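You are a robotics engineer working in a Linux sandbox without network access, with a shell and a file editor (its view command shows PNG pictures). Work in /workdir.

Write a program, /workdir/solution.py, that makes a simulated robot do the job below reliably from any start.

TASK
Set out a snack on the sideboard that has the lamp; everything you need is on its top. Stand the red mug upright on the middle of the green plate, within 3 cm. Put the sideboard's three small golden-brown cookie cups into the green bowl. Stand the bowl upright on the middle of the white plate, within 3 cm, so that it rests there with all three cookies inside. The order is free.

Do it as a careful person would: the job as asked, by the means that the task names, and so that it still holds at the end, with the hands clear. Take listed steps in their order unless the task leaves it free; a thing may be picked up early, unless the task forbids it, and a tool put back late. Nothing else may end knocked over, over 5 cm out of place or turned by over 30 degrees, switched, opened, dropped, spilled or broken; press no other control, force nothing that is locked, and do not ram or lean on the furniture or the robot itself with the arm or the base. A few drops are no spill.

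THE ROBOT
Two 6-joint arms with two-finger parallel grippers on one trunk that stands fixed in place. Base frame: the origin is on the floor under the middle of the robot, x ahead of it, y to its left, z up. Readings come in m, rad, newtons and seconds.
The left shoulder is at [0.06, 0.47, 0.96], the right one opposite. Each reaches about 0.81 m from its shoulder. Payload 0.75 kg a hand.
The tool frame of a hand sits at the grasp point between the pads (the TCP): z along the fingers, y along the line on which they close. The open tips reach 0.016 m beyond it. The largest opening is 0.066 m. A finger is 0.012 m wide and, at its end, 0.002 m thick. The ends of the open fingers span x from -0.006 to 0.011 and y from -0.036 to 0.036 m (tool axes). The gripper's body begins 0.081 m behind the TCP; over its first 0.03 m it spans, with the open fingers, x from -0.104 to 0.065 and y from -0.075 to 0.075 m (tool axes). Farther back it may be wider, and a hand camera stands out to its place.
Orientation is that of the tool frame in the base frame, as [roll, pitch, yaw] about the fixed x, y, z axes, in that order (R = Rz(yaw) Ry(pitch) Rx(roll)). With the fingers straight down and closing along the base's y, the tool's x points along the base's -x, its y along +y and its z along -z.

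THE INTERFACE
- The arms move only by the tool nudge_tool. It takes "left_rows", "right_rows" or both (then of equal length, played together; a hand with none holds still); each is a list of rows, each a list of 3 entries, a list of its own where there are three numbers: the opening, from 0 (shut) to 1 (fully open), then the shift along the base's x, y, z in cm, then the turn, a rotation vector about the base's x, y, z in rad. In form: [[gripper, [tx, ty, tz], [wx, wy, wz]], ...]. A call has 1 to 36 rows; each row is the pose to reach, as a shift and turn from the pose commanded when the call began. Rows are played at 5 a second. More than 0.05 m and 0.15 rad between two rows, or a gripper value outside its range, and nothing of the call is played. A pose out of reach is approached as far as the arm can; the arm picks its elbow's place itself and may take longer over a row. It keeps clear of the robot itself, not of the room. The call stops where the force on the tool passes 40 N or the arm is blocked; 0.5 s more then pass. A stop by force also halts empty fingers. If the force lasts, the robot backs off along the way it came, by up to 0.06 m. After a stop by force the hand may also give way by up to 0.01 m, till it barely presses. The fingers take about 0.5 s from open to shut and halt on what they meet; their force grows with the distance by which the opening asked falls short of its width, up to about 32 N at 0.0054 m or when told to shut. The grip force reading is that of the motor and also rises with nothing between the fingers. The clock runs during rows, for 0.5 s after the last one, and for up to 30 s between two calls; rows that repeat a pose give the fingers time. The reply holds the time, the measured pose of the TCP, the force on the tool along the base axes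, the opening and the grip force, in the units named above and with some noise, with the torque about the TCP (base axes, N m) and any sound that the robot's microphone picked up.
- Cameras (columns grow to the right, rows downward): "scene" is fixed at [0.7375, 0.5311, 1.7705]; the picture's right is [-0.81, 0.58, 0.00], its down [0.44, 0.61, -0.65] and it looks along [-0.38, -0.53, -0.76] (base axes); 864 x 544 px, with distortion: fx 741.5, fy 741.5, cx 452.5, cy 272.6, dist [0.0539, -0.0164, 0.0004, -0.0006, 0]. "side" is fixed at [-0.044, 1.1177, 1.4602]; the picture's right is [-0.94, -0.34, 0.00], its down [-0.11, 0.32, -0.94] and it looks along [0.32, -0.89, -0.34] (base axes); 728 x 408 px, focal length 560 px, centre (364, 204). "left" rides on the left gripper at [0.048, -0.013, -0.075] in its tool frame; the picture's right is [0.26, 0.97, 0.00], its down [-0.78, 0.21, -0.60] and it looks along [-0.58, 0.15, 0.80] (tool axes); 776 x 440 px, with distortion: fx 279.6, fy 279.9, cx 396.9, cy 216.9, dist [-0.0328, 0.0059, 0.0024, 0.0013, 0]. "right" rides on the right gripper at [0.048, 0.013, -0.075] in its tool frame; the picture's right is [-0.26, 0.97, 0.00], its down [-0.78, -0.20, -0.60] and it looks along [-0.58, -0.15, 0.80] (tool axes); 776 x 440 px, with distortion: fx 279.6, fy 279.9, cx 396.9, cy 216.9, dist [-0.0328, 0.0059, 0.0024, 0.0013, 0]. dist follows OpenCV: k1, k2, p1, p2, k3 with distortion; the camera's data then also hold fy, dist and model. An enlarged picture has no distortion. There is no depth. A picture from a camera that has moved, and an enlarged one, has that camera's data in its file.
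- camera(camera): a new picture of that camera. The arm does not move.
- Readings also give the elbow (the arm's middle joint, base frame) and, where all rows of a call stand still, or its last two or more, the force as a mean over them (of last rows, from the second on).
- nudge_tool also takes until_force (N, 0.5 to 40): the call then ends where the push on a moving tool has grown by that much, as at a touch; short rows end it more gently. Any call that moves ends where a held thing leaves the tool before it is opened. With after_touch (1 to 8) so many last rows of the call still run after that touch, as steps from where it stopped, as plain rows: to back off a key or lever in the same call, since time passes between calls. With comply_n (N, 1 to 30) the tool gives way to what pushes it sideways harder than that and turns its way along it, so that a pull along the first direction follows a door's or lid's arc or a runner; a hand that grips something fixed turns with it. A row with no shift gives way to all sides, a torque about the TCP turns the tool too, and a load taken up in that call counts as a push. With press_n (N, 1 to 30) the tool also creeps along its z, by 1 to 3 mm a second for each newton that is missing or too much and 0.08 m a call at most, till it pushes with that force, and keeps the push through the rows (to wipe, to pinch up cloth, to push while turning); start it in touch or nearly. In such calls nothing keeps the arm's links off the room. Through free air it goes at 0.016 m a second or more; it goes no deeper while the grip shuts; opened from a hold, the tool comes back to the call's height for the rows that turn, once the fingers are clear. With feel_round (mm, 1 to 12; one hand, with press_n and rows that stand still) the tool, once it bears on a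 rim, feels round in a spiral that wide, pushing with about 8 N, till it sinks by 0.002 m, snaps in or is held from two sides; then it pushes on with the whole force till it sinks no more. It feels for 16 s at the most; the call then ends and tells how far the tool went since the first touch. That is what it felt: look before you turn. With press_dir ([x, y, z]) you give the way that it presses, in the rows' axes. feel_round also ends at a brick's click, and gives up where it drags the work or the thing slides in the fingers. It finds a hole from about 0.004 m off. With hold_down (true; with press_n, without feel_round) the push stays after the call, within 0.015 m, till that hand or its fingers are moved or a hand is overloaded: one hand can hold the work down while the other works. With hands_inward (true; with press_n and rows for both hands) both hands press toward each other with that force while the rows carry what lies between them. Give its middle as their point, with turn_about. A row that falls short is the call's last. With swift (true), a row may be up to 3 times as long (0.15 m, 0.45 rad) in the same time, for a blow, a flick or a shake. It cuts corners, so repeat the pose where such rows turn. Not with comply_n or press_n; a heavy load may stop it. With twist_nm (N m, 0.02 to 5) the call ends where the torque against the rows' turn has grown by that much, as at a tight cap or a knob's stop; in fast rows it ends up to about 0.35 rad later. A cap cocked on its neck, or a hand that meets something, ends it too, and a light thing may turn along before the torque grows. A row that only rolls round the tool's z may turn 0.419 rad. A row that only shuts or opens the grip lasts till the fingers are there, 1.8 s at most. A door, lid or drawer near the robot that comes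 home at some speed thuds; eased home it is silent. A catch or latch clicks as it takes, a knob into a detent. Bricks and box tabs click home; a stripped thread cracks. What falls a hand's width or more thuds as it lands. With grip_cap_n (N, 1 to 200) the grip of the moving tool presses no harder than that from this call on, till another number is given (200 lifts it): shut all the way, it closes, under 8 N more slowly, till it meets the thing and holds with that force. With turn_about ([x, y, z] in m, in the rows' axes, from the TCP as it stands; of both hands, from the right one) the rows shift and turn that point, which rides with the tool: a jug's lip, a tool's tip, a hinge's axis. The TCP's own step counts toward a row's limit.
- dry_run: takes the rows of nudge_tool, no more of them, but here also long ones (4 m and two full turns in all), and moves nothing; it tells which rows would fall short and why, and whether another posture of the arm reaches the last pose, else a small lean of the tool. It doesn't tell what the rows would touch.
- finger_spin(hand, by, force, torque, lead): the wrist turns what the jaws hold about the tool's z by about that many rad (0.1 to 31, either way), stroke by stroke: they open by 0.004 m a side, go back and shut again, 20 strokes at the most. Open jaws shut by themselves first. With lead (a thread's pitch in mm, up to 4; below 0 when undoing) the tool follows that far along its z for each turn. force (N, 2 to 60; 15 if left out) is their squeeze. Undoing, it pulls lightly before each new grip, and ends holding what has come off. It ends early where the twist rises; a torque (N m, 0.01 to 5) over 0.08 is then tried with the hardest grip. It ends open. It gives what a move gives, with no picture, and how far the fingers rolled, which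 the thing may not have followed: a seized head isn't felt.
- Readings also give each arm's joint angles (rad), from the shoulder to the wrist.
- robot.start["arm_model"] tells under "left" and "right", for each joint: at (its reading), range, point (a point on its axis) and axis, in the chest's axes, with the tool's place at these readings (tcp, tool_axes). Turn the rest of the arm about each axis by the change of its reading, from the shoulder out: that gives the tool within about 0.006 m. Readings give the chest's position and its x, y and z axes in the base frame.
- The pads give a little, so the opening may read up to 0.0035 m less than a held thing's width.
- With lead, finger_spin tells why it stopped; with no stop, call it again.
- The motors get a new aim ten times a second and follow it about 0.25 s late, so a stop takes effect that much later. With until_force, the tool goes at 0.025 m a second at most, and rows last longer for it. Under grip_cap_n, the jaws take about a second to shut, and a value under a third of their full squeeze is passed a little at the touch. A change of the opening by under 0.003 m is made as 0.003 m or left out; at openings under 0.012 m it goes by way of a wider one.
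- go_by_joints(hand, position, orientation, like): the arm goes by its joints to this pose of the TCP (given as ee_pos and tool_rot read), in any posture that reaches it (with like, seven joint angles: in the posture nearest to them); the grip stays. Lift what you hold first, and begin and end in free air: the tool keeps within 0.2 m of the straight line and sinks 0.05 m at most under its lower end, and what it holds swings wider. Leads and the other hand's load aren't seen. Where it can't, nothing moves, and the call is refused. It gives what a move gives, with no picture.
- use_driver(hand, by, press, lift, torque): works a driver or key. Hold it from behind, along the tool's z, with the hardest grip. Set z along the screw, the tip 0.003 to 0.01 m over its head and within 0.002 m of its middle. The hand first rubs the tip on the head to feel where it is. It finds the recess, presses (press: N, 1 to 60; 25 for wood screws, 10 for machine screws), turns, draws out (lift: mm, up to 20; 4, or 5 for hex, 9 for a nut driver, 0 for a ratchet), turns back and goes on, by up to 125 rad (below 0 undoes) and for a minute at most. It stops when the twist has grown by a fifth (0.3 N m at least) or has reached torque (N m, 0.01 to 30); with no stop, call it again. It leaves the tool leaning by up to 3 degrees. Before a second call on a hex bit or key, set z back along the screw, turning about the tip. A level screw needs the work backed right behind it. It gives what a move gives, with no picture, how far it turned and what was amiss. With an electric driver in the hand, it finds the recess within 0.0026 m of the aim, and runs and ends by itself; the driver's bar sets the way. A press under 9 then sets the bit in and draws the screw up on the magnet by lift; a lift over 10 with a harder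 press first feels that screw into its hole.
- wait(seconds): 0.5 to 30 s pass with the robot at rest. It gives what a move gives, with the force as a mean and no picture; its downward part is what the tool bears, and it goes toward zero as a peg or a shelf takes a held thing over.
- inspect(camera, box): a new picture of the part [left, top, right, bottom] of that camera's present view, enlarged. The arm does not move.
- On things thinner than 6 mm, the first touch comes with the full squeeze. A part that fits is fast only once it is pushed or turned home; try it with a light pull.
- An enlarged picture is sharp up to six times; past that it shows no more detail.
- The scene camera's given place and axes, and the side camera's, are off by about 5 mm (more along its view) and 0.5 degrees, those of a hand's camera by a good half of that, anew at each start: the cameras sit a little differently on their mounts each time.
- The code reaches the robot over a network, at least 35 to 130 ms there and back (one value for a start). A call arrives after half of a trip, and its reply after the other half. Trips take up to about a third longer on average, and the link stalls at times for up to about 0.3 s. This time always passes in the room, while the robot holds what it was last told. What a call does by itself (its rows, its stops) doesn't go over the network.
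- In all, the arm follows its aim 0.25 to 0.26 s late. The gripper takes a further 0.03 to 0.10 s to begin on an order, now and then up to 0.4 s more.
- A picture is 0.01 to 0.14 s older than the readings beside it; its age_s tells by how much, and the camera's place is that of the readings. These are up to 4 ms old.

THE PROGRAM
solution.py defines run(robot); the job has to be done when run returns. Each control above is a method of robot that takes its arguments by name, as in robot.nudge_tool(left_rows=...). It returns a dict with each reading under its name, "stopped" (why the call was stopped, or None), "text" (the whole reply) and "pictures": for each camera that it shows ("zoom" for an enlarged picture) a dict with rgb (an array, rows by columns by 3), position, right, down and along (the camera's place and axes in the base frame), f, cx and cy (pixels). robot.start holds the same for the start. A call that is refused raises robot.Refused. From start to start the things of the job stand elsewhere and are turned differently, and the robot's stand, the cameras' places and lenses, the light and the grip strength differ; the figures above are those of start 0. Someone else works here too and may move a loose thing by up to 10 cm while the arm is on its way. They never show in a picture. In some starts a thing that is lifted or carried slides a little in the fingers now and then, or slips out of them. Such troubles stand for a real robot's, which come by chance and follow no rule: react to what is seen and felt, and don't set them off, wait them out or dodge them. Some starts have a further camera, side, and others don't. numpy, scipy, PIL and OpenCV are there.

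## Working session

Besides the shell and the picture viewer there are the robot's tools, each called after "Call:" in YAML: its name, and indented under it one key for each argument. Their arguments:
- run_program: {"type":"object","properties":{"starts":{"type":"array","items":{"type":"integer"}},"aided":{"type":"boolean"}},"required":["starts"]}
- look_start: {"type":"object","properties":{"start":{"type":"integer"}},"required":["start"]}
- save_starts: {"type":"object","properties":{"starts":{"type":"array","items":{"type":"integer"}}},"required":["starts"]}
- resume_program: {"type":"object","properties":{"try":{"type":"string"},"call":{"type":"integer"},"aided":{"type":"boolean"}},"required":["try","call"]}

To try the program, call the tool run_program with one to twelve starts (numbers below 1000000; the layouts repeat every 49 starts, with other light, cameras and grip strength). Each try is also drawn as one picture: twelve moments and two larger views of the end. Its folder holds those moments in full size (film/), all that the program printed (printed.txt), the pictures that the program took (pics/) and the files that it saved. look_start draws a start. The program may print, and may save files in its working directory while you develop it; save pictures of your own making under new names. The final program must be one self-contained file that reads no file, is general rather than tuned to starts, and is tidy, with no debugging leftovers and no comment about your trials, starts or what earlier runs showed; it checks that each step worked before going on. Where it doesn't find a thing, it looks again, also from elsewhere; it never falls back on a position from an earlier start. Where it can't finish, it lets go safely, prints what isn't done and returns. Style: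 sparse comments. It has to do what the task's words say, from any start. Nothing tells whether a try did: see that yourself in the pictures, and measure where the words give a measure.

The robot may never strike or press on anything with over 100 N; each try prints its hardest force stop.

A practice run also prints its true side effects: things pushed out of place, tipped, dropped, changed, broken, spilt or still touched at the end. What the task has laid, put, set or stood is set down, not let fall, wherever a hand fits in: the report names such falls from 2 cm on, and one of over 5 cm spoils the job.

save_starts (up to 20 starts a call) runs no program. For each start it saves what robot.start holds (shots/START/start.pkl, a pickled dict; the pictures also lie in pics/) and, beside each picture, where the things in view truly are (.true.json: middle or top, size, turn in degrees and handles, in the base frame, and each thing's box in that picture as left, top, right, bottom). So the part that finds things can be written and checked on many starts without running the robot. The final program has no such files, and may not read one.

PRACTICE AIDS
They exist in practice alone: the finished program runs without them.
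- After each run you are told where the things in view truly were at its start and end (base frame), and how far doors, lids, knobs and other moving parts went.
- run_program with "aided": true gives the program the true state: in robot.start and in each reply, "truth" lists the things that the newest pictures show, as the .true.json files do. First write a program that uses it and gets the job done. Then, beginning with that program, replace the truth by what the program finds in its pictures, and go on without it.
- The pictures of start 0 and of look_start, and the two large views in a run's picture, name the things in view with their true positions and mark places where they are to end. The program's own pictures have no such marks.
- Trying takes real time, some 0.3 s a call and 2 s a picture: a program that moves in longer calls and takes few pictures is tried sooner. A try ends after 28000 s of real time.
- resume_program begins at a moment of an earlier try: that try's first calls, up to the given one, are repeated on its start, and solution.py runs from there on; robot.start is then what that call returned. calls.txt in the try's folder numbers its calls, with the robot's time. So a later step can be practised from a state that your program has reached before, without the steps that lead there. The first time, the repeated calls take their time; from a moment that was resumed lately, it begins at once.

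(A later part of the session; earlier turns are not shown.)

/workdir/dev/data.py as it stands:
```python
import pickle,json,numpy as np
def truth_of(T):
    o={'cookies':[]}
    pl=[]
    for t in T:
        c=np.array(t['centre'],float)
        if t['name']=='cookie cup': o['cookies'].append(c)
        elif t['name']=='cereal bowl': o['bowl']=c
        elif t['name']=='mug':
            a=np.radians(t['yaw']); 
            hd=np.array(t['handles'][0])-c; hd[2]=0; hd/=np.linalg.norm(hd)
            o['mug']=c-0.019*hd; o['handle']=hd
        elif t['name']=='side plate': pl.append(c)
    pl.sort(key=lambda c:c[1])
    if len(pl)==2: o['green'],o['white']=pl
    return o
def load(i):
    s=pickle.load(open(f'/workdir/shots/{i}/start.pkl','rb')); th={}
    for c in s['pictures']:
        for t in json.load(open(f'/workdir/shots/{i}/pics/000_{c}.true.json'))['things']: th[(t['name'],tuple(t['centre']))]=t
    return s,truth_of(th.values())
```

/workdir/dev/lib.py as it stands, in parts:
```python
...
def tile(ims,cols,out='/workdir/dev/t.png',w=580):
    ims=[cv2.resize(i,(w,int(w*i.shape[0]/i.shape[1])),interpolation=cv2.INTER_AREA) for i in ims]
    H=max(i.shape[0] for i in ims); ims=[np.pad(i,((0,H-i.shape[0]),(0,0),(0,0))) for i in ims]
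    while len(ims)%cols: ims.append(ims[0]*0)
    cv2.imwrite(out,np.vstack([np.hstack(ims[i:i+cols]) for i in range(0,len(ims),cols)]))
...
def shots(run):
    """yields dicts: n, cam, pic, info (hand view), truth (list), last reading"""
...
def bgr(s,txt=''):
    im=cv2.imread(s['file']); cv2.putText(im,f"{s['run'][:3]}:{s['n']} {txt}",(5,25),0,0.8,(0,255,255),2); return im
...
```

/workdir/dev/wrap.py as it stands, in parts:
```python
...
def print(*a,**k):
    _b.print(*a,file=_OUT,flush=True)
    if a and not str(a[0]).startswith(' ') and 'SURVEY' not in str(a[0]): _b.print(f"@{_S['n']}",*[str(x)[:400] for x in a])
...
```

```bash
cd /workdir; cat dev/wrap.py dev/lib.py dev/t_scene.py; ls dev
```

```text
# ================= dev logging
import pickle as _pk, time as _time, traceback as _tb
import builtins as _b
_OUT=open('log.txt','w')
def print(*a,**k):
    _b.print(*a,file=_OUT,flush=True)
    if a and not str(a[0]).startswith(' ') and 'SURVEY' not in str(a[0]): _b.print(f"@{_S['n']}",*[str(x)[:400] for x in a])
_LOG=[]; _S={'n':0,'T':None,'prev':{}, 't':0}
def _f(v,k=1000): return '['+' '.join(f'{x*k:.0f}' for x in np.ravel(v))+']'
def _true(kind,near=None):
    T=_S['T'] or []
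    nm={'cookie':'cookie cup','bowl':'cereal bowl','mug':'mug'}.get(kind,'side plate'); o=[]
    for t in T:
        if t['name']!=nm: continue
        c=np.array(t['centre'],float)
        if kind=='mug' and t.get('handles'):
            h=np.array(t['handles'][0])-c; h[2]=0; c=c-0.019*unit(h)
        c[2]+={'cookie':0.012,'bowl':0.034,'mug':0.047}.get(kind,0.009); o.append((c,t['tilt']))
    if near is not None and o: return min(o,key=lambda x:apart(x[0],near))
    return o
def _err(th):
    t=_true(th.kind,th.rim)
    return f"{th.kind}{_f(th.rim)} tr{th.trust:.2f} tl{np.degrees(th.tilt):.0f}"+(f" e{_f(th.rim-t[0])}/{t[1]}" if t else '')
class _Proxy:
    def __init__(s,r): s._r=r; s.start=r.start; s.Refused=r.Refused; _S['T']=r.start.get('truth')
    def __getattr__(s,name):
        fn=getattr(s._r,name)
        def call(**kw):
            r=fn(**kw); _S['n']+=1; _S['t']=r.get('time_s',_S['t'])
            if r.get('truth'):
                old=_S['T'] or []; _S['T']=r['truth']
                for t in r['truth']:
                    if t['name'] not in('cookie cup','cereal bowl','mug','side plate'): continue
                    same=[o for o in old if o['name']==t['name']]
                    if not same: continue
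                    o=min(same,key=lambda o:np.linalg.norm(np.subtract(o['centre'],t['centre'])))
                    d=np.linalg.norm(np.subtract(o['centre'],t['centre']))
                    if d>0.006 or abs(o['tilt']-t['tilt'])>8: print(f"      ~{_S['n']} {t['name']} {_f(t['centre'])} tilt {t['tilt']} d{d*1000:.0f}")
            if r.get('stopped'): print(f"  !!{_S['n']} STOP",r['stopped'][:200])
            for k in r:
                if 'sound' in k and r[k]: print(f"  !!{_S['n']} SOUND",r[k])
            _LOG.append((_S['n'],name,kw,{k:v for k,v in r.items() if k!='pictures'}))
            return r
        return call
def _wrap(cls,name,after):
    fn=getattr(cls,name)
    def w(self,*a,**k):
        o=fn(self,*a,**k); after(self,o,*a,**k); return o
    setattr(cls,name,w)
_wrap(Arm,'move',lambda s,o,p,*a,**k: print(f"   {_S['n']} {_S['t']:.0f}s {s.name[0]} mv{_f(p)} e{_f(s.position-p)} F{_f(s.reading('contact_force'),1)} g{s.gap*1000:.1f}"))
_wrap(Arm,'grip',lambda s,o,*a,**k: print(f"  {_S['n']} grip {a} g{s.gap*1000:.1f} f{s.reading('gripper_force')} at{_f(s.position)}"))
_wrap(Arm,'lower',lambda s,o,*a,**k: print(f"  {_S['n']} lower {_f(a)} {o} at{_f(s.position)}"))
def _viewlog(s,o,*a,**k): _LOG.append((_S['n'],'view',{},dict(hand=s.name,p=s.position,R=s.frame,gap=s.gap,mount=s.mount,mt=s.mount_trust,load=s.load)))
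_wrap(Arm,'view',_viewlog)
_wrap(Job,'look_closely',lambda s,o,arm,*a,**k: print(f"  {_S['n']} look {_err(o)} mt{arm.mount_trust:.2f}"))
_wrap(Job,'survey',lambda s,o,*a,**k: print(f"{_S['n']} SURVEY bias{_f(s.bias[:2])} "+' | '.join(_err(t) for t in list(s.things.values())+s.cookies)))
_wrap(Job,'look_into_bowl',lambda s,o,*a,**k: print(f"  {_S['n']} content {len(s.content)} filled {s.filled}"))
_wrap(Job,'confirm',lambda s,o,view,g,*a,**k: print(f"  {_S['n']} confirm {g.kind}{_f(g.rim[:2])} g{g.trust:.2f} ->",_err(o) if o else None))
_wrap(Job,'cookie_place',lambda s,o,yaw,*a,**k: print(f"  place ang {wrap(bearing(o[0])-yaw):.2f} swing {wrap(bearing(o[2][:,2])-yaw):.2f} crowd {s.crowding(o[0],0.02):.2f}"))
_wrap(Job,'stand_on_plate',lambda s,o,*a,**k: print(f"  handle {s.handle}"))
_run=run
def run(robot):
    t0=_time.time()
    try: _run(_Proxy(robot))
    except Exception: _tb.print_exc(); print('CRASH',_tb.format_exc()[-900:])
    finally: _pk.dump(_LOG,open('log.pkl','wb'))
    print(f"END {_S['n']} calls {_S['t']:.0f}s real {_time.time()-t0:.0f}")
import sys,glob,warnings
warnings.simplefilter('ignore')
src=''.join(open(f).read() for f in sorted(glob.glob('/workdir/src/*.py')))
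exec(compile(src,'sol','exec'),globals())
from data import load,truth_of
np.set_printoptions(precision=1,suppress=True,linewidth=220)
def pose(r,h): return np.array(r[h+'_ee_pos']), Rotation.from_euler('xyz',r[h+'_tool_rot']).as_matrix()
def draw(im,view,t,col=(255,255,0)):
    out=spokes(60)@turn(unit(np.cross(UP,t.axis))*t.tilt).T
    uv=view.project(outline(t.kind,t.rim,t.axis,view.origin)[0])
    cv2.polylines(im,[(uv*16).astype(np.int32)],True,col,1,cv2.LINE_AA,4)
def tile(ims,cols,out='/workdir/dev/t.png',w=580):
    ims=[cv2.resize(i,(w,int(w*i.shape[0]/i.shape[1])),interpolation=cv2.INTER_AREA) for i in ims]
    H=max(i.shape[0] for i in ims); ims=[np.pad(i,((0,H-i.shape[0]),(0,0),(0,0))) for i in ims]
    while len(ims)%cols: ims.append(ims[0]*0)
    cv2.imwrite(out,np.vstack([np.hstack(ims[i:i+cols]) for i in range(0,len(ims),cols)]))
import pickle,json,os
def shots(run):
    """yields dicts: n, cam, pic, info (hand view), truth (list), last reading"""
    d=glob.glob(f'/workdir/runs/{run}*')[0] if not str(run).startswith('/') else run
    L=pickle.load(open(d+'/log.pkl','rb')); files=[f for f in sorted(glob.glob(d+'/pics/*.png'),key=lambda f:int(os.path.basename(f).split('_')[0])) if not os.path.basename(f).startswith('000')]
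    k=0; last=None; out=[]
    for j,(n,name,kw,r) in enumerate(L):
        if name=='nudge_tool': last=r
        if name in('camera','inspect'):
            f=files[k]; k+=1
            info=L[j+1][3] if j+1<len(L) and L[j+1][1]=='view' else None
            out.append(dict(n=n,cam=kw['camera'],file=f,info=info,truth=r.get('truth'),last=last,run=os.path.basename(d)))
    return out
def picture(s):
    p=json.load(open(s['file'][:-4]+'.json')); p['rgb']=cv2.imread(s['file'])[:,:,::-1]; return p
def view_of(s):
    p=picture(s); i=s['info']
    if i is None: return View(p)
    v=View(p,i['R']@i['mount'])
    for side in (-1,1):
        for part in FINGER_PARTS: v.hide_hull(i['p']+on_finger(part,side,i['gap'])@i['R'].T)
    return v
def bgr(s,txt=''):
    im=cv2.imread(s['file']); cv2.putText(im,f"{s['run'][:3]}:{s['n']} {txt}",(5,25),0,0.8,(0,255,255),2); return im
def true_things(s,name):
    return [t for t in s['truth'] if t['name']==name]
from lib import *
import sys
K=sys.argv[1:]; R={k:([],[]) for k in K}
for i in range(40):
    s,T=load(i); v=View(s['pictures']['scene'])
    for k in K:
        tr=T['cookies'] if k=='cookie' else [T[k]]; got=0
        for f in find_rims(v,k,least=0.3):
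            g=fit_rim(v,f); ok=min(apart(g.rim,c) for c in tr)<(0.032 if k=='cookie' else 0.035); ll=looks_like(v,g)
            if ok and ll and got<len(tr): R[k][0].append((round(f.trust*g.trust,2),round(f.trust,2),round(g.trust,2),i)); got+=1
            elif ll and not ok: R[k][1].append((round(f.trust*g.trust,2),round(f.trust,2),round(g.trust,2),i,*(g.rim[:2]*100).astype(int).tolist()))
        if got<len(tr): print('missed',k,i,got)
for k in K: print(k,'true',sorted(R[k][0])[:8],'\n  false',sorted(R[k][1])[::-1][:12])
an1.py
an2.py
data.py
kin.py
lib.py
ov.py
s0.png
s1.png
sheet.py
t.png
t1.py
t2.png
t2.py
t3.py
t4.py
t5.py
t6.py
t7.py
t_cam.py
t_geo.py
t_mount.py
t_mount2.py
t_mount3.py
t_mug.py
t_scene.py
tile.py
wrap.py
```

```bash
cd /workdir; ls runs/008_start2 runs/008_start3 runs/008_start4; ls runs/008_start2/pics | wc -l; cat dev/data.py; cat runs/008_start2/printed.txt | cut -c1-230 | head -170
```

```text
runs/008_start2:
calls.txt
film
film.png
log.pkl
pics
printed.txt
solution.py

runs/008_start3:
calls.txt
film
film.png
log.pkl
pics
printed.txt
solution.py

runs/008_start4:
calls.txt
film
film.png
log.pkl
pics
printed.txt
solution.py
122
import pickle,json,numpy as np
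def truth_of(T):
    o={'cookies':[]}
    pl=[]
    for t in T:
        c=np.array(t['centre'],float)
        if t['name']=='cookie cup': o['cookies'].append(c)
        elif t['name']=='cereal bowl': o['bowl']=c
        elif t['name']=='mug':
            a=np.radians(t['yaw']); 
            hd=np.array(t['handles'][0])-c; hd[2]=0; hd/=np.linalg.norm(hd)
            o['mug']=c-0.019*hd; o['handle']=hd
        elif t['name']=='side plate': pl.append(c)
    pl.sort(key=lambda c:c[1])
    if len(pl)==2: o['green'],o['white']=pl
    return o
def load(i):
    s=pickle.load(open(f'/workdir/shots/{i}/start.pkl','rb')); th={}
    for c in s['pictures']:
        for t in json.load(open(f'/workdir/shots/{i}/pics/000_{c}.true.json'))['things']: th[(t['name'],tuple(t['centre']))]=t
    return s,truth_of(th.values())
   1 3s l mv[267 312 1090] e[-2 3 3] F[9 -6 8] g66.0
   2 6s r mv[267 -313 1090] e[-4 -3 6] F[9 8 9] g66.0
  4 confirm green[540 -156] g0.86 -> green[541 -155 919] tr1.00 tl1 e[-10 -2 0]/0
  5 confirm white[548 68] g0.91 -> white[547 69 920] tr1.00 tl1 e[-13 -1 0]/1
  6 confirm bowl[340 40] g0.77 -> None
  7 confirm bowl[564 32] g0.41 -> None
  8 confirm bowl[552 -28] g0.37 -> None
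  9 confirm mug[340 -185] g0.86 -> mug[340 -180 994] tr0.95 tl1 e[-11 -4 0]/0
   10 13s l mv[300 200 1110] e[3 -2 -2] F[-9 12 -11] g66.0
  11 confirm bowl[340 44] g0.90 -> bowl[341 45 968] tr0.98 tl0 e[-12 4 -0]/0
  11 confirm cookie[344 356] g1.00 -> cookie[342 356 924] tr1.00 tl0 e[14 -3 -8]/0
  11 confirm cookie[292 176] g1.00 -> cookie[293 177 924] tr1.00 tl0 e[1 5 -8]/0
  11 confirm cookie[400 192] g0.99 -> cookie[402 191 924] tr1.00 tl0 e[1 -6 -9]/0
  11 confirm cookie[696 -244] g0.50 -> None
  11 confirm cookie[740 408] g0.52 -> None
11 SURVEY bias[0 0] green[541 -155 919] tr1.00 tl1 e[-10 -2 0]/0 | white[547 69 920] tr1.00 tl1 e[-13 -1 0]/1 | mug[340 -180 994] tr0.95 tl1 e[-11 -4 0]/0 | bowl[341 45 968] tr0.98 tl0 e[-12 4 -0]/0 | cookie[384 196 924] tr0.89 tl
   12 17s l mv[380 200 1040] e[-3 1 -2] F[0 -2 8] g66.0
   13 19s l mv[380 200 1016] e[1 1 -0] F[1 -2 7] g66.0
  14 look cookie[404 198 923] tr1.00 tl0 e[3 1 -10]/0 mt0.86
   15 21s l mv[404 198 965] e[1 1 -1] F[1 -2 7] g66.0
  16 look cookie[404 199 922] tr1.00 tl0 e[3 2 -11]/0 mt0.86
   17 23s l mv[407 197 929] e[0 2 0] F[2 -2 6] g66.0
  18 grip (0,) g42.2 f4.1 at[406 199 926]
      ~19 cookie cup [406 199 1021] tilt 1 d100
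   19 28s l mv[406 199 1025] e[2 -2 1] F[0 1 -10] g42.2
      ~20 cookie cup [315 82 1018] tilt 1 d135
   20 30s l mv[319 79 1025] e[-1 2 -1] F[-10 16 -6] g42.2
  21 look bowl[352 42 965] tr1.03 tl1 e[-1 1 -3]/0 mt0.86
  place ang -3.14 swing 0.00 crowd 0.00
      ~22 cookie cup [345 52 1011] tilt 0 d43
   22 32s l mv[347 50 1018] e[0 -0 -1] F[-13 18 -9] g42.2
      ~23 cookie cup [345 55 960] tilt 1 d51
   23 34s l mv[347 50 969] e[0 3 -3] F[3 -6 6] g42.2
      ~24 cookie cup [345 52 947] tilt 0 d13
   24 35s l mv[347 50 953] e[0 -0 -1] F[3 -3 6] g42.2
  28 lower [939 4] False at[347 49 936]
  29 grip (0.88,) g58.4 f0.2 at[346 50 931]
   30 41s l mv[344 53 980] e[1 -3 2] F[-2 1 -9] g58.4
   31 43s l mv[344 50 1040] e[1 0 -0] F[-13 19 -10] g66.0
   32 44s l mv[312 100 1060] e[0 0 3] F[12 -17 6] g66.0
  33 look bowl[350 42 966] tr1.03 tl1 e[-3 1 -2]/0 mt0.86
  33 content 138 filled 1
   34 48s l mv[303 354 1040] e[-3 2 4] F[10 -7 6] g66.0
   35 50s l mv[303 354 1016] e[-1 -0 0] F[0 0 8] g66.0
  36 look cookie[331 361 921] tr0.88 tl0 e[3 2 -11]/0 mt0.86
   37 52s l mv[331 361 963] e[-1 1 -2] F[1 -1 7] g66.0
  38 look cookie[332 363 917] tr0.92 tl0 e[4 4 -15]/0 mt0.86
   39 54s l mv[334 361 925] e[1 0 -2] F[2 -2 8] g66.0
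  40 grip (0,) g42.6 f4.3 at[334 362 921]
      ~41 cookie cup [329 364 1025] tilt 1 d105
   41 59s l mv[334 362 1025] e[-1 0 1] F[2 0 -9] g42.2
      ~42 cookie cup [322 80 1020] tilt 0 d98
   42 63s l mv[327 75 1025] e[-1 0 -3] F[-10 17 -8] g42.2
  43 look bowl[352 42 965] tr1.02 tl1 e[-1 1 -3]/0 mt0.86
  place ang -0.80 swing -0.75 crowd 0.04
      ~44 cookie cup [345 9 1014] tilt 6 d74
   44 66s l mv[345 5 1018] e[0 -0 -2] F[-14 22 -9] g42.2
      ~45 cookie cup [346 11 979] tilt 2 d35
   45 68s l mv[345 5 981] e[1 1 -0] F[0 -3 6] g42.6
      ~46 cookie cup [342 11 963] tilt 0 d16
   46 69s l mv[345 5 965] e[-3 0 -0] F[2 -2 7] g42.6
      ~49 cookie cup [342 10 950] tilt 0 d6
  50 lower [951 4] False at[342 5 949]
      ~51 cookie cup [346 11 939] tilt 15 d9
  51 grip (0.88,) g58.4 f0.0 at[342 6 948]
   52 76s l mv[343 10 998] e[1 -3 1] F[-1 1 -9] g58.4
   53 77s l mv[345 7 1040] e[0 2 -3] F[2 -5 -5] g66.0
   54 80s l mv[313 100 1060] e[-1 1 3] F[11 -19 6] g66.0
  55 look bowl[349 40 966] tr1.01 tl2 e[-4 1 -2]/0 mt0.86
  55 content 268 filled 2
   56 85s l mv[272 -262 1040] e[1 20 -6] F[-2 9 0] g66.0
   57 87s l mv[272 -262 984] e[-4 0 4] F[2 -6 6] g66.0
trouble: the cookie is not where it was
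   59 88s l mv[268 -262 1040] e[-0 1 -26] F[-2 10 1] g66.0
   60 96s l mv[267 312 1090] e[-1 1 25] F[9 -8 6] g66.0
  62 confirm green[564 -152] g0.80 -> green[563 -150 919] tr1.00 tl1 e[12 3 0]/0
  63 confirm white[568 76] g0.96 -> white[569 74 920] tr1.00 tl1 e[9 4 0]/1
  64 confirm bowl[349 40] g1.01 -> None
  65 confirm bowl[364 44] g0.50 -> None
  66 confirm bowl[588 36] g0.40 -> None
  67 confirm bowl[572 -24] g0.38 -> None
  68 confirm mug[360 -175] g0.84 -> mug[362 -175 994] tr0.95 tl1 e[11 1 0]/0
   69 104s l mv[300 200 1110] e[1 -0 -2] F[-9 11 -11] g66.0
  70 confirm bowl[340 44] g1.00 -> bowl[339 43 968] tr0.98 tl0 e[-14 4 -0]/0
  70 confirm cookie[292 176] g1.00 -> cookie[292 177 924] tr1.00 tl0 e[0 5 -8]/0
70 SURVEY bias[22 5] green[563 -150 919] tr1.00 tl1 e[12 3 0]/0 | white[569 74 920] tr1.00 tl1 e[9 4 0]/1 | mug[362 -175 994] tr0.95 tl1 e[11 1 0]/0 | bowl[339 43 968] tr0.98 tl0 e[-14 4 -0]/0 | cookie[292 177 924] tr1.00 tl0 e[0 
   71 107s l mv[289 181 1040] e[-2 2 0] F[10 -12 5] g66.0
   72 109s l mv[289 181 1016] e[-0 -1 -2] F[1 -2 7] g66.0
  73 look cookie[296 174 921] tr1.00 tl0 e[4 2 -11]/0 mt0.86
   74 111s l mv[296 174 963] e[0 1 -0] F[2 -3 7] g66.0
  75 look cookie[297 173 917] tr1.00 tl0 e[5 1 -15]/0 mt0.86
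   76 113s l mv[299 171 925] e[-1 -0 -2] F[2 -1 7] g66.0
  77 grip (0,) g41.6 f5.8 at[297 171 921]
      ~78 cookie cup [295 171 1027] tilt 1 d107
   78 118s l mv[297 171 1025] e[2 -2 3] F[1 -1 -9] g41.6
      ~79 cookie cup [313 80 1022] tilt 0 d93
   79 120s l mv[317 76 1025] e[-1 0 -3] F[-10 17 -8] g41.6
  80 look bowl[351 40 965] tr1.02 tl1 e[-2 1 -3]/0 mt0.86
  place ang 0.80 swing 0.75 crowd 0.08
      ~81 cookie cup [382 31 1016] tilt 7 d84
   81 124s l mv[387 31 1018] e[1 -0 -1] F[-16 22 -9] g41.6
      ~82 cookie cup [383 34 977] tilt 2 d39
   82 125s l mv[387 31 980] e[1 3 -3] F[-6 8 -2] g41.6
      ~83 cookie cup [381 32 963] tilt 1 d14
   83 126s l mv[387 31 964] e[-1 0 -1] F[-13 21 -5] g41.6
  88 lower [950 4] False at[388 29 949]
      ~89 cookie cup [382 34 940] tilt 10 d9
  89 grip (0.88,) g57.8 f0.0 at[388 29 948]
   90 134s l mv[383 31 998] e[2 -2 -1] F[0 2 -9] g57.8
   91 135s l mv[384 28 1040] e[-2 1 -0] F[1 -1 -7] g65.7
   92 138s l mv[312 98 1060] e[-0 0 2] F[12 -16 6] g65.7
  93 look bowl[349 40 965] tr1.03 tl2 e[-4 1 -3]/0 mt0.86
  93 content 379 filled 3
   94 142s l mv[267 312 1090] e[-2 1 6] F[9 -8 6] g65.7
  96 confirm green[564 -152] g0.80 -> green[563 -150 919] tr1.00 tl1 e[12 3 0]/0
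  97 confirm white[568 76] g0.95 -> white[569 74 920] tr1.00 tl1 e[9 4 0]/1
  98 confirm bowl[349 40] g1.03 -> None
  99 confirm bowl[364 44] g0.48 -> None
  100 confirm bowl[592 32] g0.38 -> None
  101 confirm bowl[572 -24] g0.38 -> None
  102 confirm mug[360 -175] g0.84 -> mug[362 -175 994] tr0.96 tl1 e[11 1 0]/0
   103 150s l mv[300 200 1110] e[1 -1 -1] F[-10 11 -11] g65.7
  104 confirm bowl[340 44] g0.98 -> bowl[339 43 968] tr1.00 tl0 e[-14 4 -0]/0
104 SURVEY bias[22 5] green[563 -150 919] tr1.00 tl1 e[12 3 0]/0 | white[569 74 920] tr1.00 tl1 e[9 4 0]/1 | mug[362 -175 994] tr0.96 tl1 e[11 1 0]/0 | bowl[339 43 968] tr1.00 tl0 e[-14 4 -0]/0
   105 155s l mv[365 142 1040] e[-2 2 -4] F[2 -1 6] g28.7
   106 156s l mv[365 142 1030] e[1 0 -2] F[10 -8 6] g28.7
  107 look bowl[348 45 966] tr1.04 tl1 e[-5 6 -2]/0 mt0.86
   108 159s l mv[370 127 988] e[-0 1 1] F[2 -1 7] g28.7
  109 look bowl[348 44 964] tr1.02 tl1 e[-5 5 -4]/0 mt0.86
   110 161s l mv[366 109 948] e[-1 -1 -1] F[4 -1 7] g28.7
  111 grip (0,) g8.6 f31.7 at[364 108 947]
      ~112 cookie cup [388 31 984] tilt 14 d45
      ~112 cereal bowl [358 36 978] tilt 1 d44
      ~112 cookie cup [349 51 973] tilt 1 d44
      ~112 cookie cup [348 8 984] tilt 11 d44
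   112 164s l mv[364 108 986] e[5 -3 5] F[0 0 -14] g8.6
      ~113 cookie cup [589 102 975] tilt 16 d213
      ~113 cereal bowl [572 77 970] tilt 1 d218
      ~113 cookie cup [554 76 966] tilt 1 d173
      ~113 cookie cup [593 56 976] tilt 12 d207
   113 168s l mv[518 116 986] e[-3 1 -3] F[-20 14 -10] g8.6
  115 confirm white[569 74] g1.00 -> white[568 74 920] tr0.84 tl1 e[8 4 0]/1
      ~116 cookie cup [590 104 961] tilt 16 d14
      ~116 cereal bowl [572 79 956] tilt 1 d15
      ~116 cookie cup [554 77 951] tilt 1 d15
      ~116 cookie cup [594 58 961] tilt 11 d15
   116 170s l mv[517 116 973] e[-2 2 -3] F[2 -2 4] g8.6
      ~117 cookie cup [590 98 953] tilt 16 d10
      ~117 cereal bowl [572 73 948] tilt 0 d10
      ~117 cookie cup [554 72 943] tilt 0 d9
      ~117 cookie cup [593 52 954] tilt 12 d9
   117 171s l mv[517 116 961] e[-2 -3 0] F[4 -2 4] g8.6
  122 lower [943 8] True at[518 111 952]
  123 grip (0.42,) g27.7 f0.0 at[516 112 948]
   124 178s l mv[502 123 1000] e[3 -2 2] F[-1 1 -9] g27.7
  handle None
   125 180s l mv[505 120 1040] e[-1 -0 2] F[-6 4 -8] g27.7
   126 185s l mv[267 312 1090] e[-3 0 8] F[11 -7 6] g27.7
  128 confirm green[564 -152] g0.80 -> green[563 -150 919] tr1.00 tl1 e[12 3 0]/0
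  129 confirm white[569 74] g1.00 -> white[569 74 920] tr0.72 tl1 e[10 4 0]/1
  130 confirm bowl[568 74] g1.00 -> bowl[584 76 974] tr0.99 tl1 e[9 6 -1]/1
  131 confirm mug[360 -175] g0.84 -> mug[362 -175 994] tr0.96 tl1 e[11 1 0]/0
131 SURVEY bias[22 5] green[563 -150 919] tr1.00 tl1 e[12 3 0]/0 | white[569 74 920] tr0.72 tl1 e[10 4 0]/1 | bowl[584 76 974] tr0.99 tl1 e[9 6 -1]/1 | mug[362 -175 994] tr0.96 tl1 e[11 1 0]/0
   132 192s r mv[313 -171 1059] e[0 -0 -2] F[-8 -11 -6] g29.0
  133 look mug[355 -181 989] tr0.80 tl3 e[4 -5 -5]/0 mt0.83
   134 194s r mv[319 -164 1015] e[-1 1 -2] F[2 0 7] g29.0
  135 look mug[358 -181 987] tr0.84 tl2 e[7 -5 -7]/0 mt0.83
   136 197s r mv[334 -152 974] e[1 -1 -2] F[1 2 6] g29.0
  137 grip (0,) g6.3 f31.8 at[334 -153 971]
      ~138 mug [360 -192 989] tilt 5 d39
```

View /workdir/runs/008_start2/film.png

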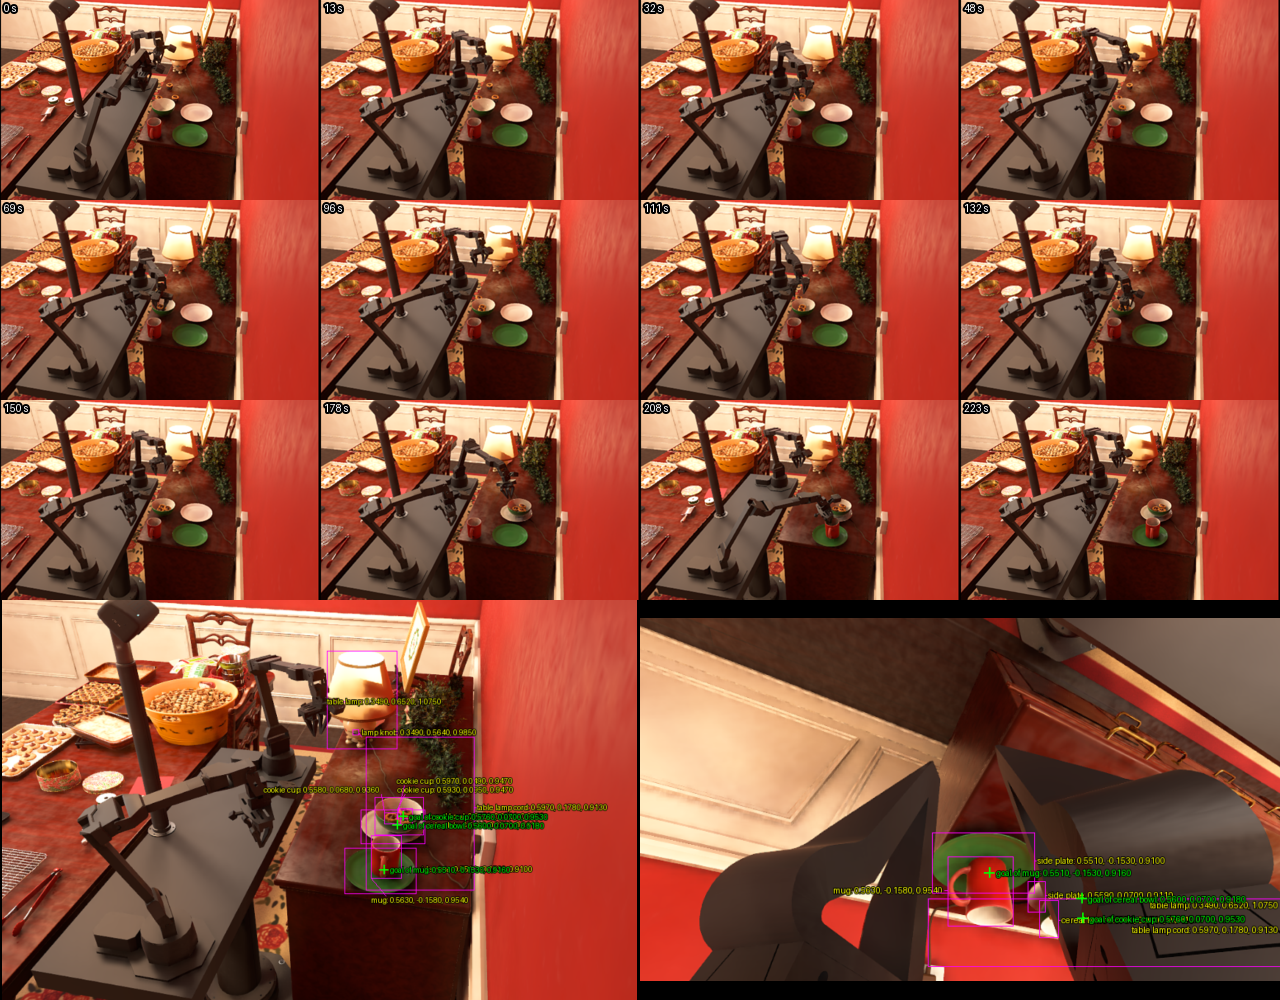

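```bash
cd /workdir; cat runs/008_start2/printed.txt | cut -c1-230 | tail -n +171; cat shots/2/pics/000_scene.true.json | python3 -c "
import json,sys
d=json.load(sys.stdin)
for t in d['things']: print({k:v for k,v in t.items() if k not in('box',)})
print([k for k in d])"
```

```text
   138 200s r mv[334 -153 1010] e[2 -0 3] F[1 1 -12] g5.6
      ~139 mug [564 -155 984] tilt 7 d207
   139 203s r mv[547 -111 1010] e[0 0 -2] F[-23 -17 -12] g5.3
  141 confirm green[563 -150] g1.00 -> green[561 -154 919] tr0.89 tl1 e[10 -1 0]/0
      ~142 mug [564 -161 975] tilt 5 d10
   142 205s r mv[546 -115 997] e[2 -1 2] F[-20 -14 -9] g5.3
      ~143 mug [560 -159 959] tilt 4 d17
   143 206s r mv[546 -115 985] e[-2 0 -2] F[14 10 3] g5.3
  147 lower [967 8] True at[543 -114 979]
  148 grip (0.42,) g27.4 f0.0 at[543 -114 979]
   149 214s r mv[529 -124 1031] e[2 1 -7] F[-1 -1 -9] g27.4
  handle [-0.13052619 -0.99144486  0.        ]
   150 215s r mv[530 -123 1040] e[-0 0 0] F[-0 -2 -9] g27.4
   151 220s r mv[267 -313 1090] e[-2 -2 8] F[11 7 7] g27.4
  153 confirm green[560 -156] g0.77 -> green[561 -154 919] tr0.86 tl1 e[10 -1 0]/0
  154 confirm white[569 74] g0.72 -> white[567 70 920] tr0.59 tl1 e[8 0 0]/1
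  155 confirm bowl[584 76] g0.99 -> bowl[583 72 974] tr0.99 tl1 e[8 2 -1]/1
  156 confirm mug[570 -130] g0.79 -> mug[573 -138 1000] tr0.93 tl0 e[10 1 -1]/0
156 SURVEY bias[20 2] green[561 -154 919] tr0.86 tl1 e[10 -1 0]/0 | white[567 70 920] tr0.59 tl1 e[8 0 0]/1 | bowl[583 72 974] tr0.99 tl1 e[8 2 -1]/1 | mug[573 -138 1000] tr0.93 tl0 e[10 1 -1]/0






























END 156 calls 220s real 378
{'name': 'mug', 'centre': [0.351, -0.195, 0.947], 'size': [0.116, 0.078, 0.095], 'yaw': -90.0, 'tilt': 0, 'foot_top_z': [0.9, 0.995], 'handles': [[0.351, -0.249, 0.955]]}
{'name': 'side plate', 'centre': [0.551, -0.153, 0.91], 'size': [0.2, 0.197, 0.02], 'yaw': 89.0, 'tilt': 0, 'foot_top_z': [0.9, 0.92]}
{'name': 'cookie cup', 'centre': [0.292, 0.172, 0.92], 'size': [0.048, 0.048, 0.04], 'yaw': 138.0, 'tilt': 0, 'foot_top_z': [0.9, 0.94]}
{'name': 'cereal bowl', 'centre': [0.353, 0.041, 0.934], 'size': [0.15, 0.148, 0.068], 'yaw': 92.0, 'tilt': 0, 'foot_top_z': [0.9, 0.968]}
{'name': 'cookie cup', 'centre': [0.401, 0.197, 0.921], 'size': [0.048, 0.048, 0.042], 'yaw': -79.0, 'tilt': 0, 'foot_top_z': [0.9, 0.942]}
{'name': 'cookie cup', 'centre': [0.328, 0.359, 0.92], 'size': [0.048, 0.048, 0.039], 'yaw': 36.0, 'tilt': 0, 'foot_top_z': [0.9, 0.939]}
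{'name': 'side plate', 'centre': [0.56, 0.07, 0.911], 'size': [0.2, 0.197, 0.02], 'yaw': -90.0, 'tilt': 1, 'foot_top_z': [0.899, 0.923]}
{'name': 'lamp knob', 'centre': [0.349, 0.564, 0.985], 'moves': 'turns', 'axis': [0.0, -1.0, 0.0], 'pivot': [0.349, 0.592, 0.985], 'now': 90.0, 'shut_open': [0.0, 90.0]}
{'name': 'table lamp cord', 'centre': [0.597, 0.178, 0.913], 'corners': [[0.795, -0.176, 0.966], [0.384, 0.636, 0.93], [0.384, 0.636, 0.93], [0.793, -0.178, 0.938]], 'top_z': 1.03}
{'name': 'right sideboard drawer', 'centre': [0.472, 0.016, 0.761], 'handles': [[0.254, 0.015, 0.785]], 'moves': 'slides', 'axis': [-1.0, 0.0, 0.0], 'now': 0.0, 'shut_open': [0.0, 0.34]}
['time_s', 'things']
```

```bash
cd /workdir/dev; cat > t8.py <<'E'
from lib import *
ims=[]
for run in ('007_start1','008_start2','008_start3'):
    S=shots(run)
    for i,s in enumerate(S):
        if s['info'] and s['info']['load']>1:
            ims+= [bgr(s),bgr(S[i+1])]
print(len(ims)); tile(ims,4,w=480)
E
python3 t8.py
```

```text
10
```

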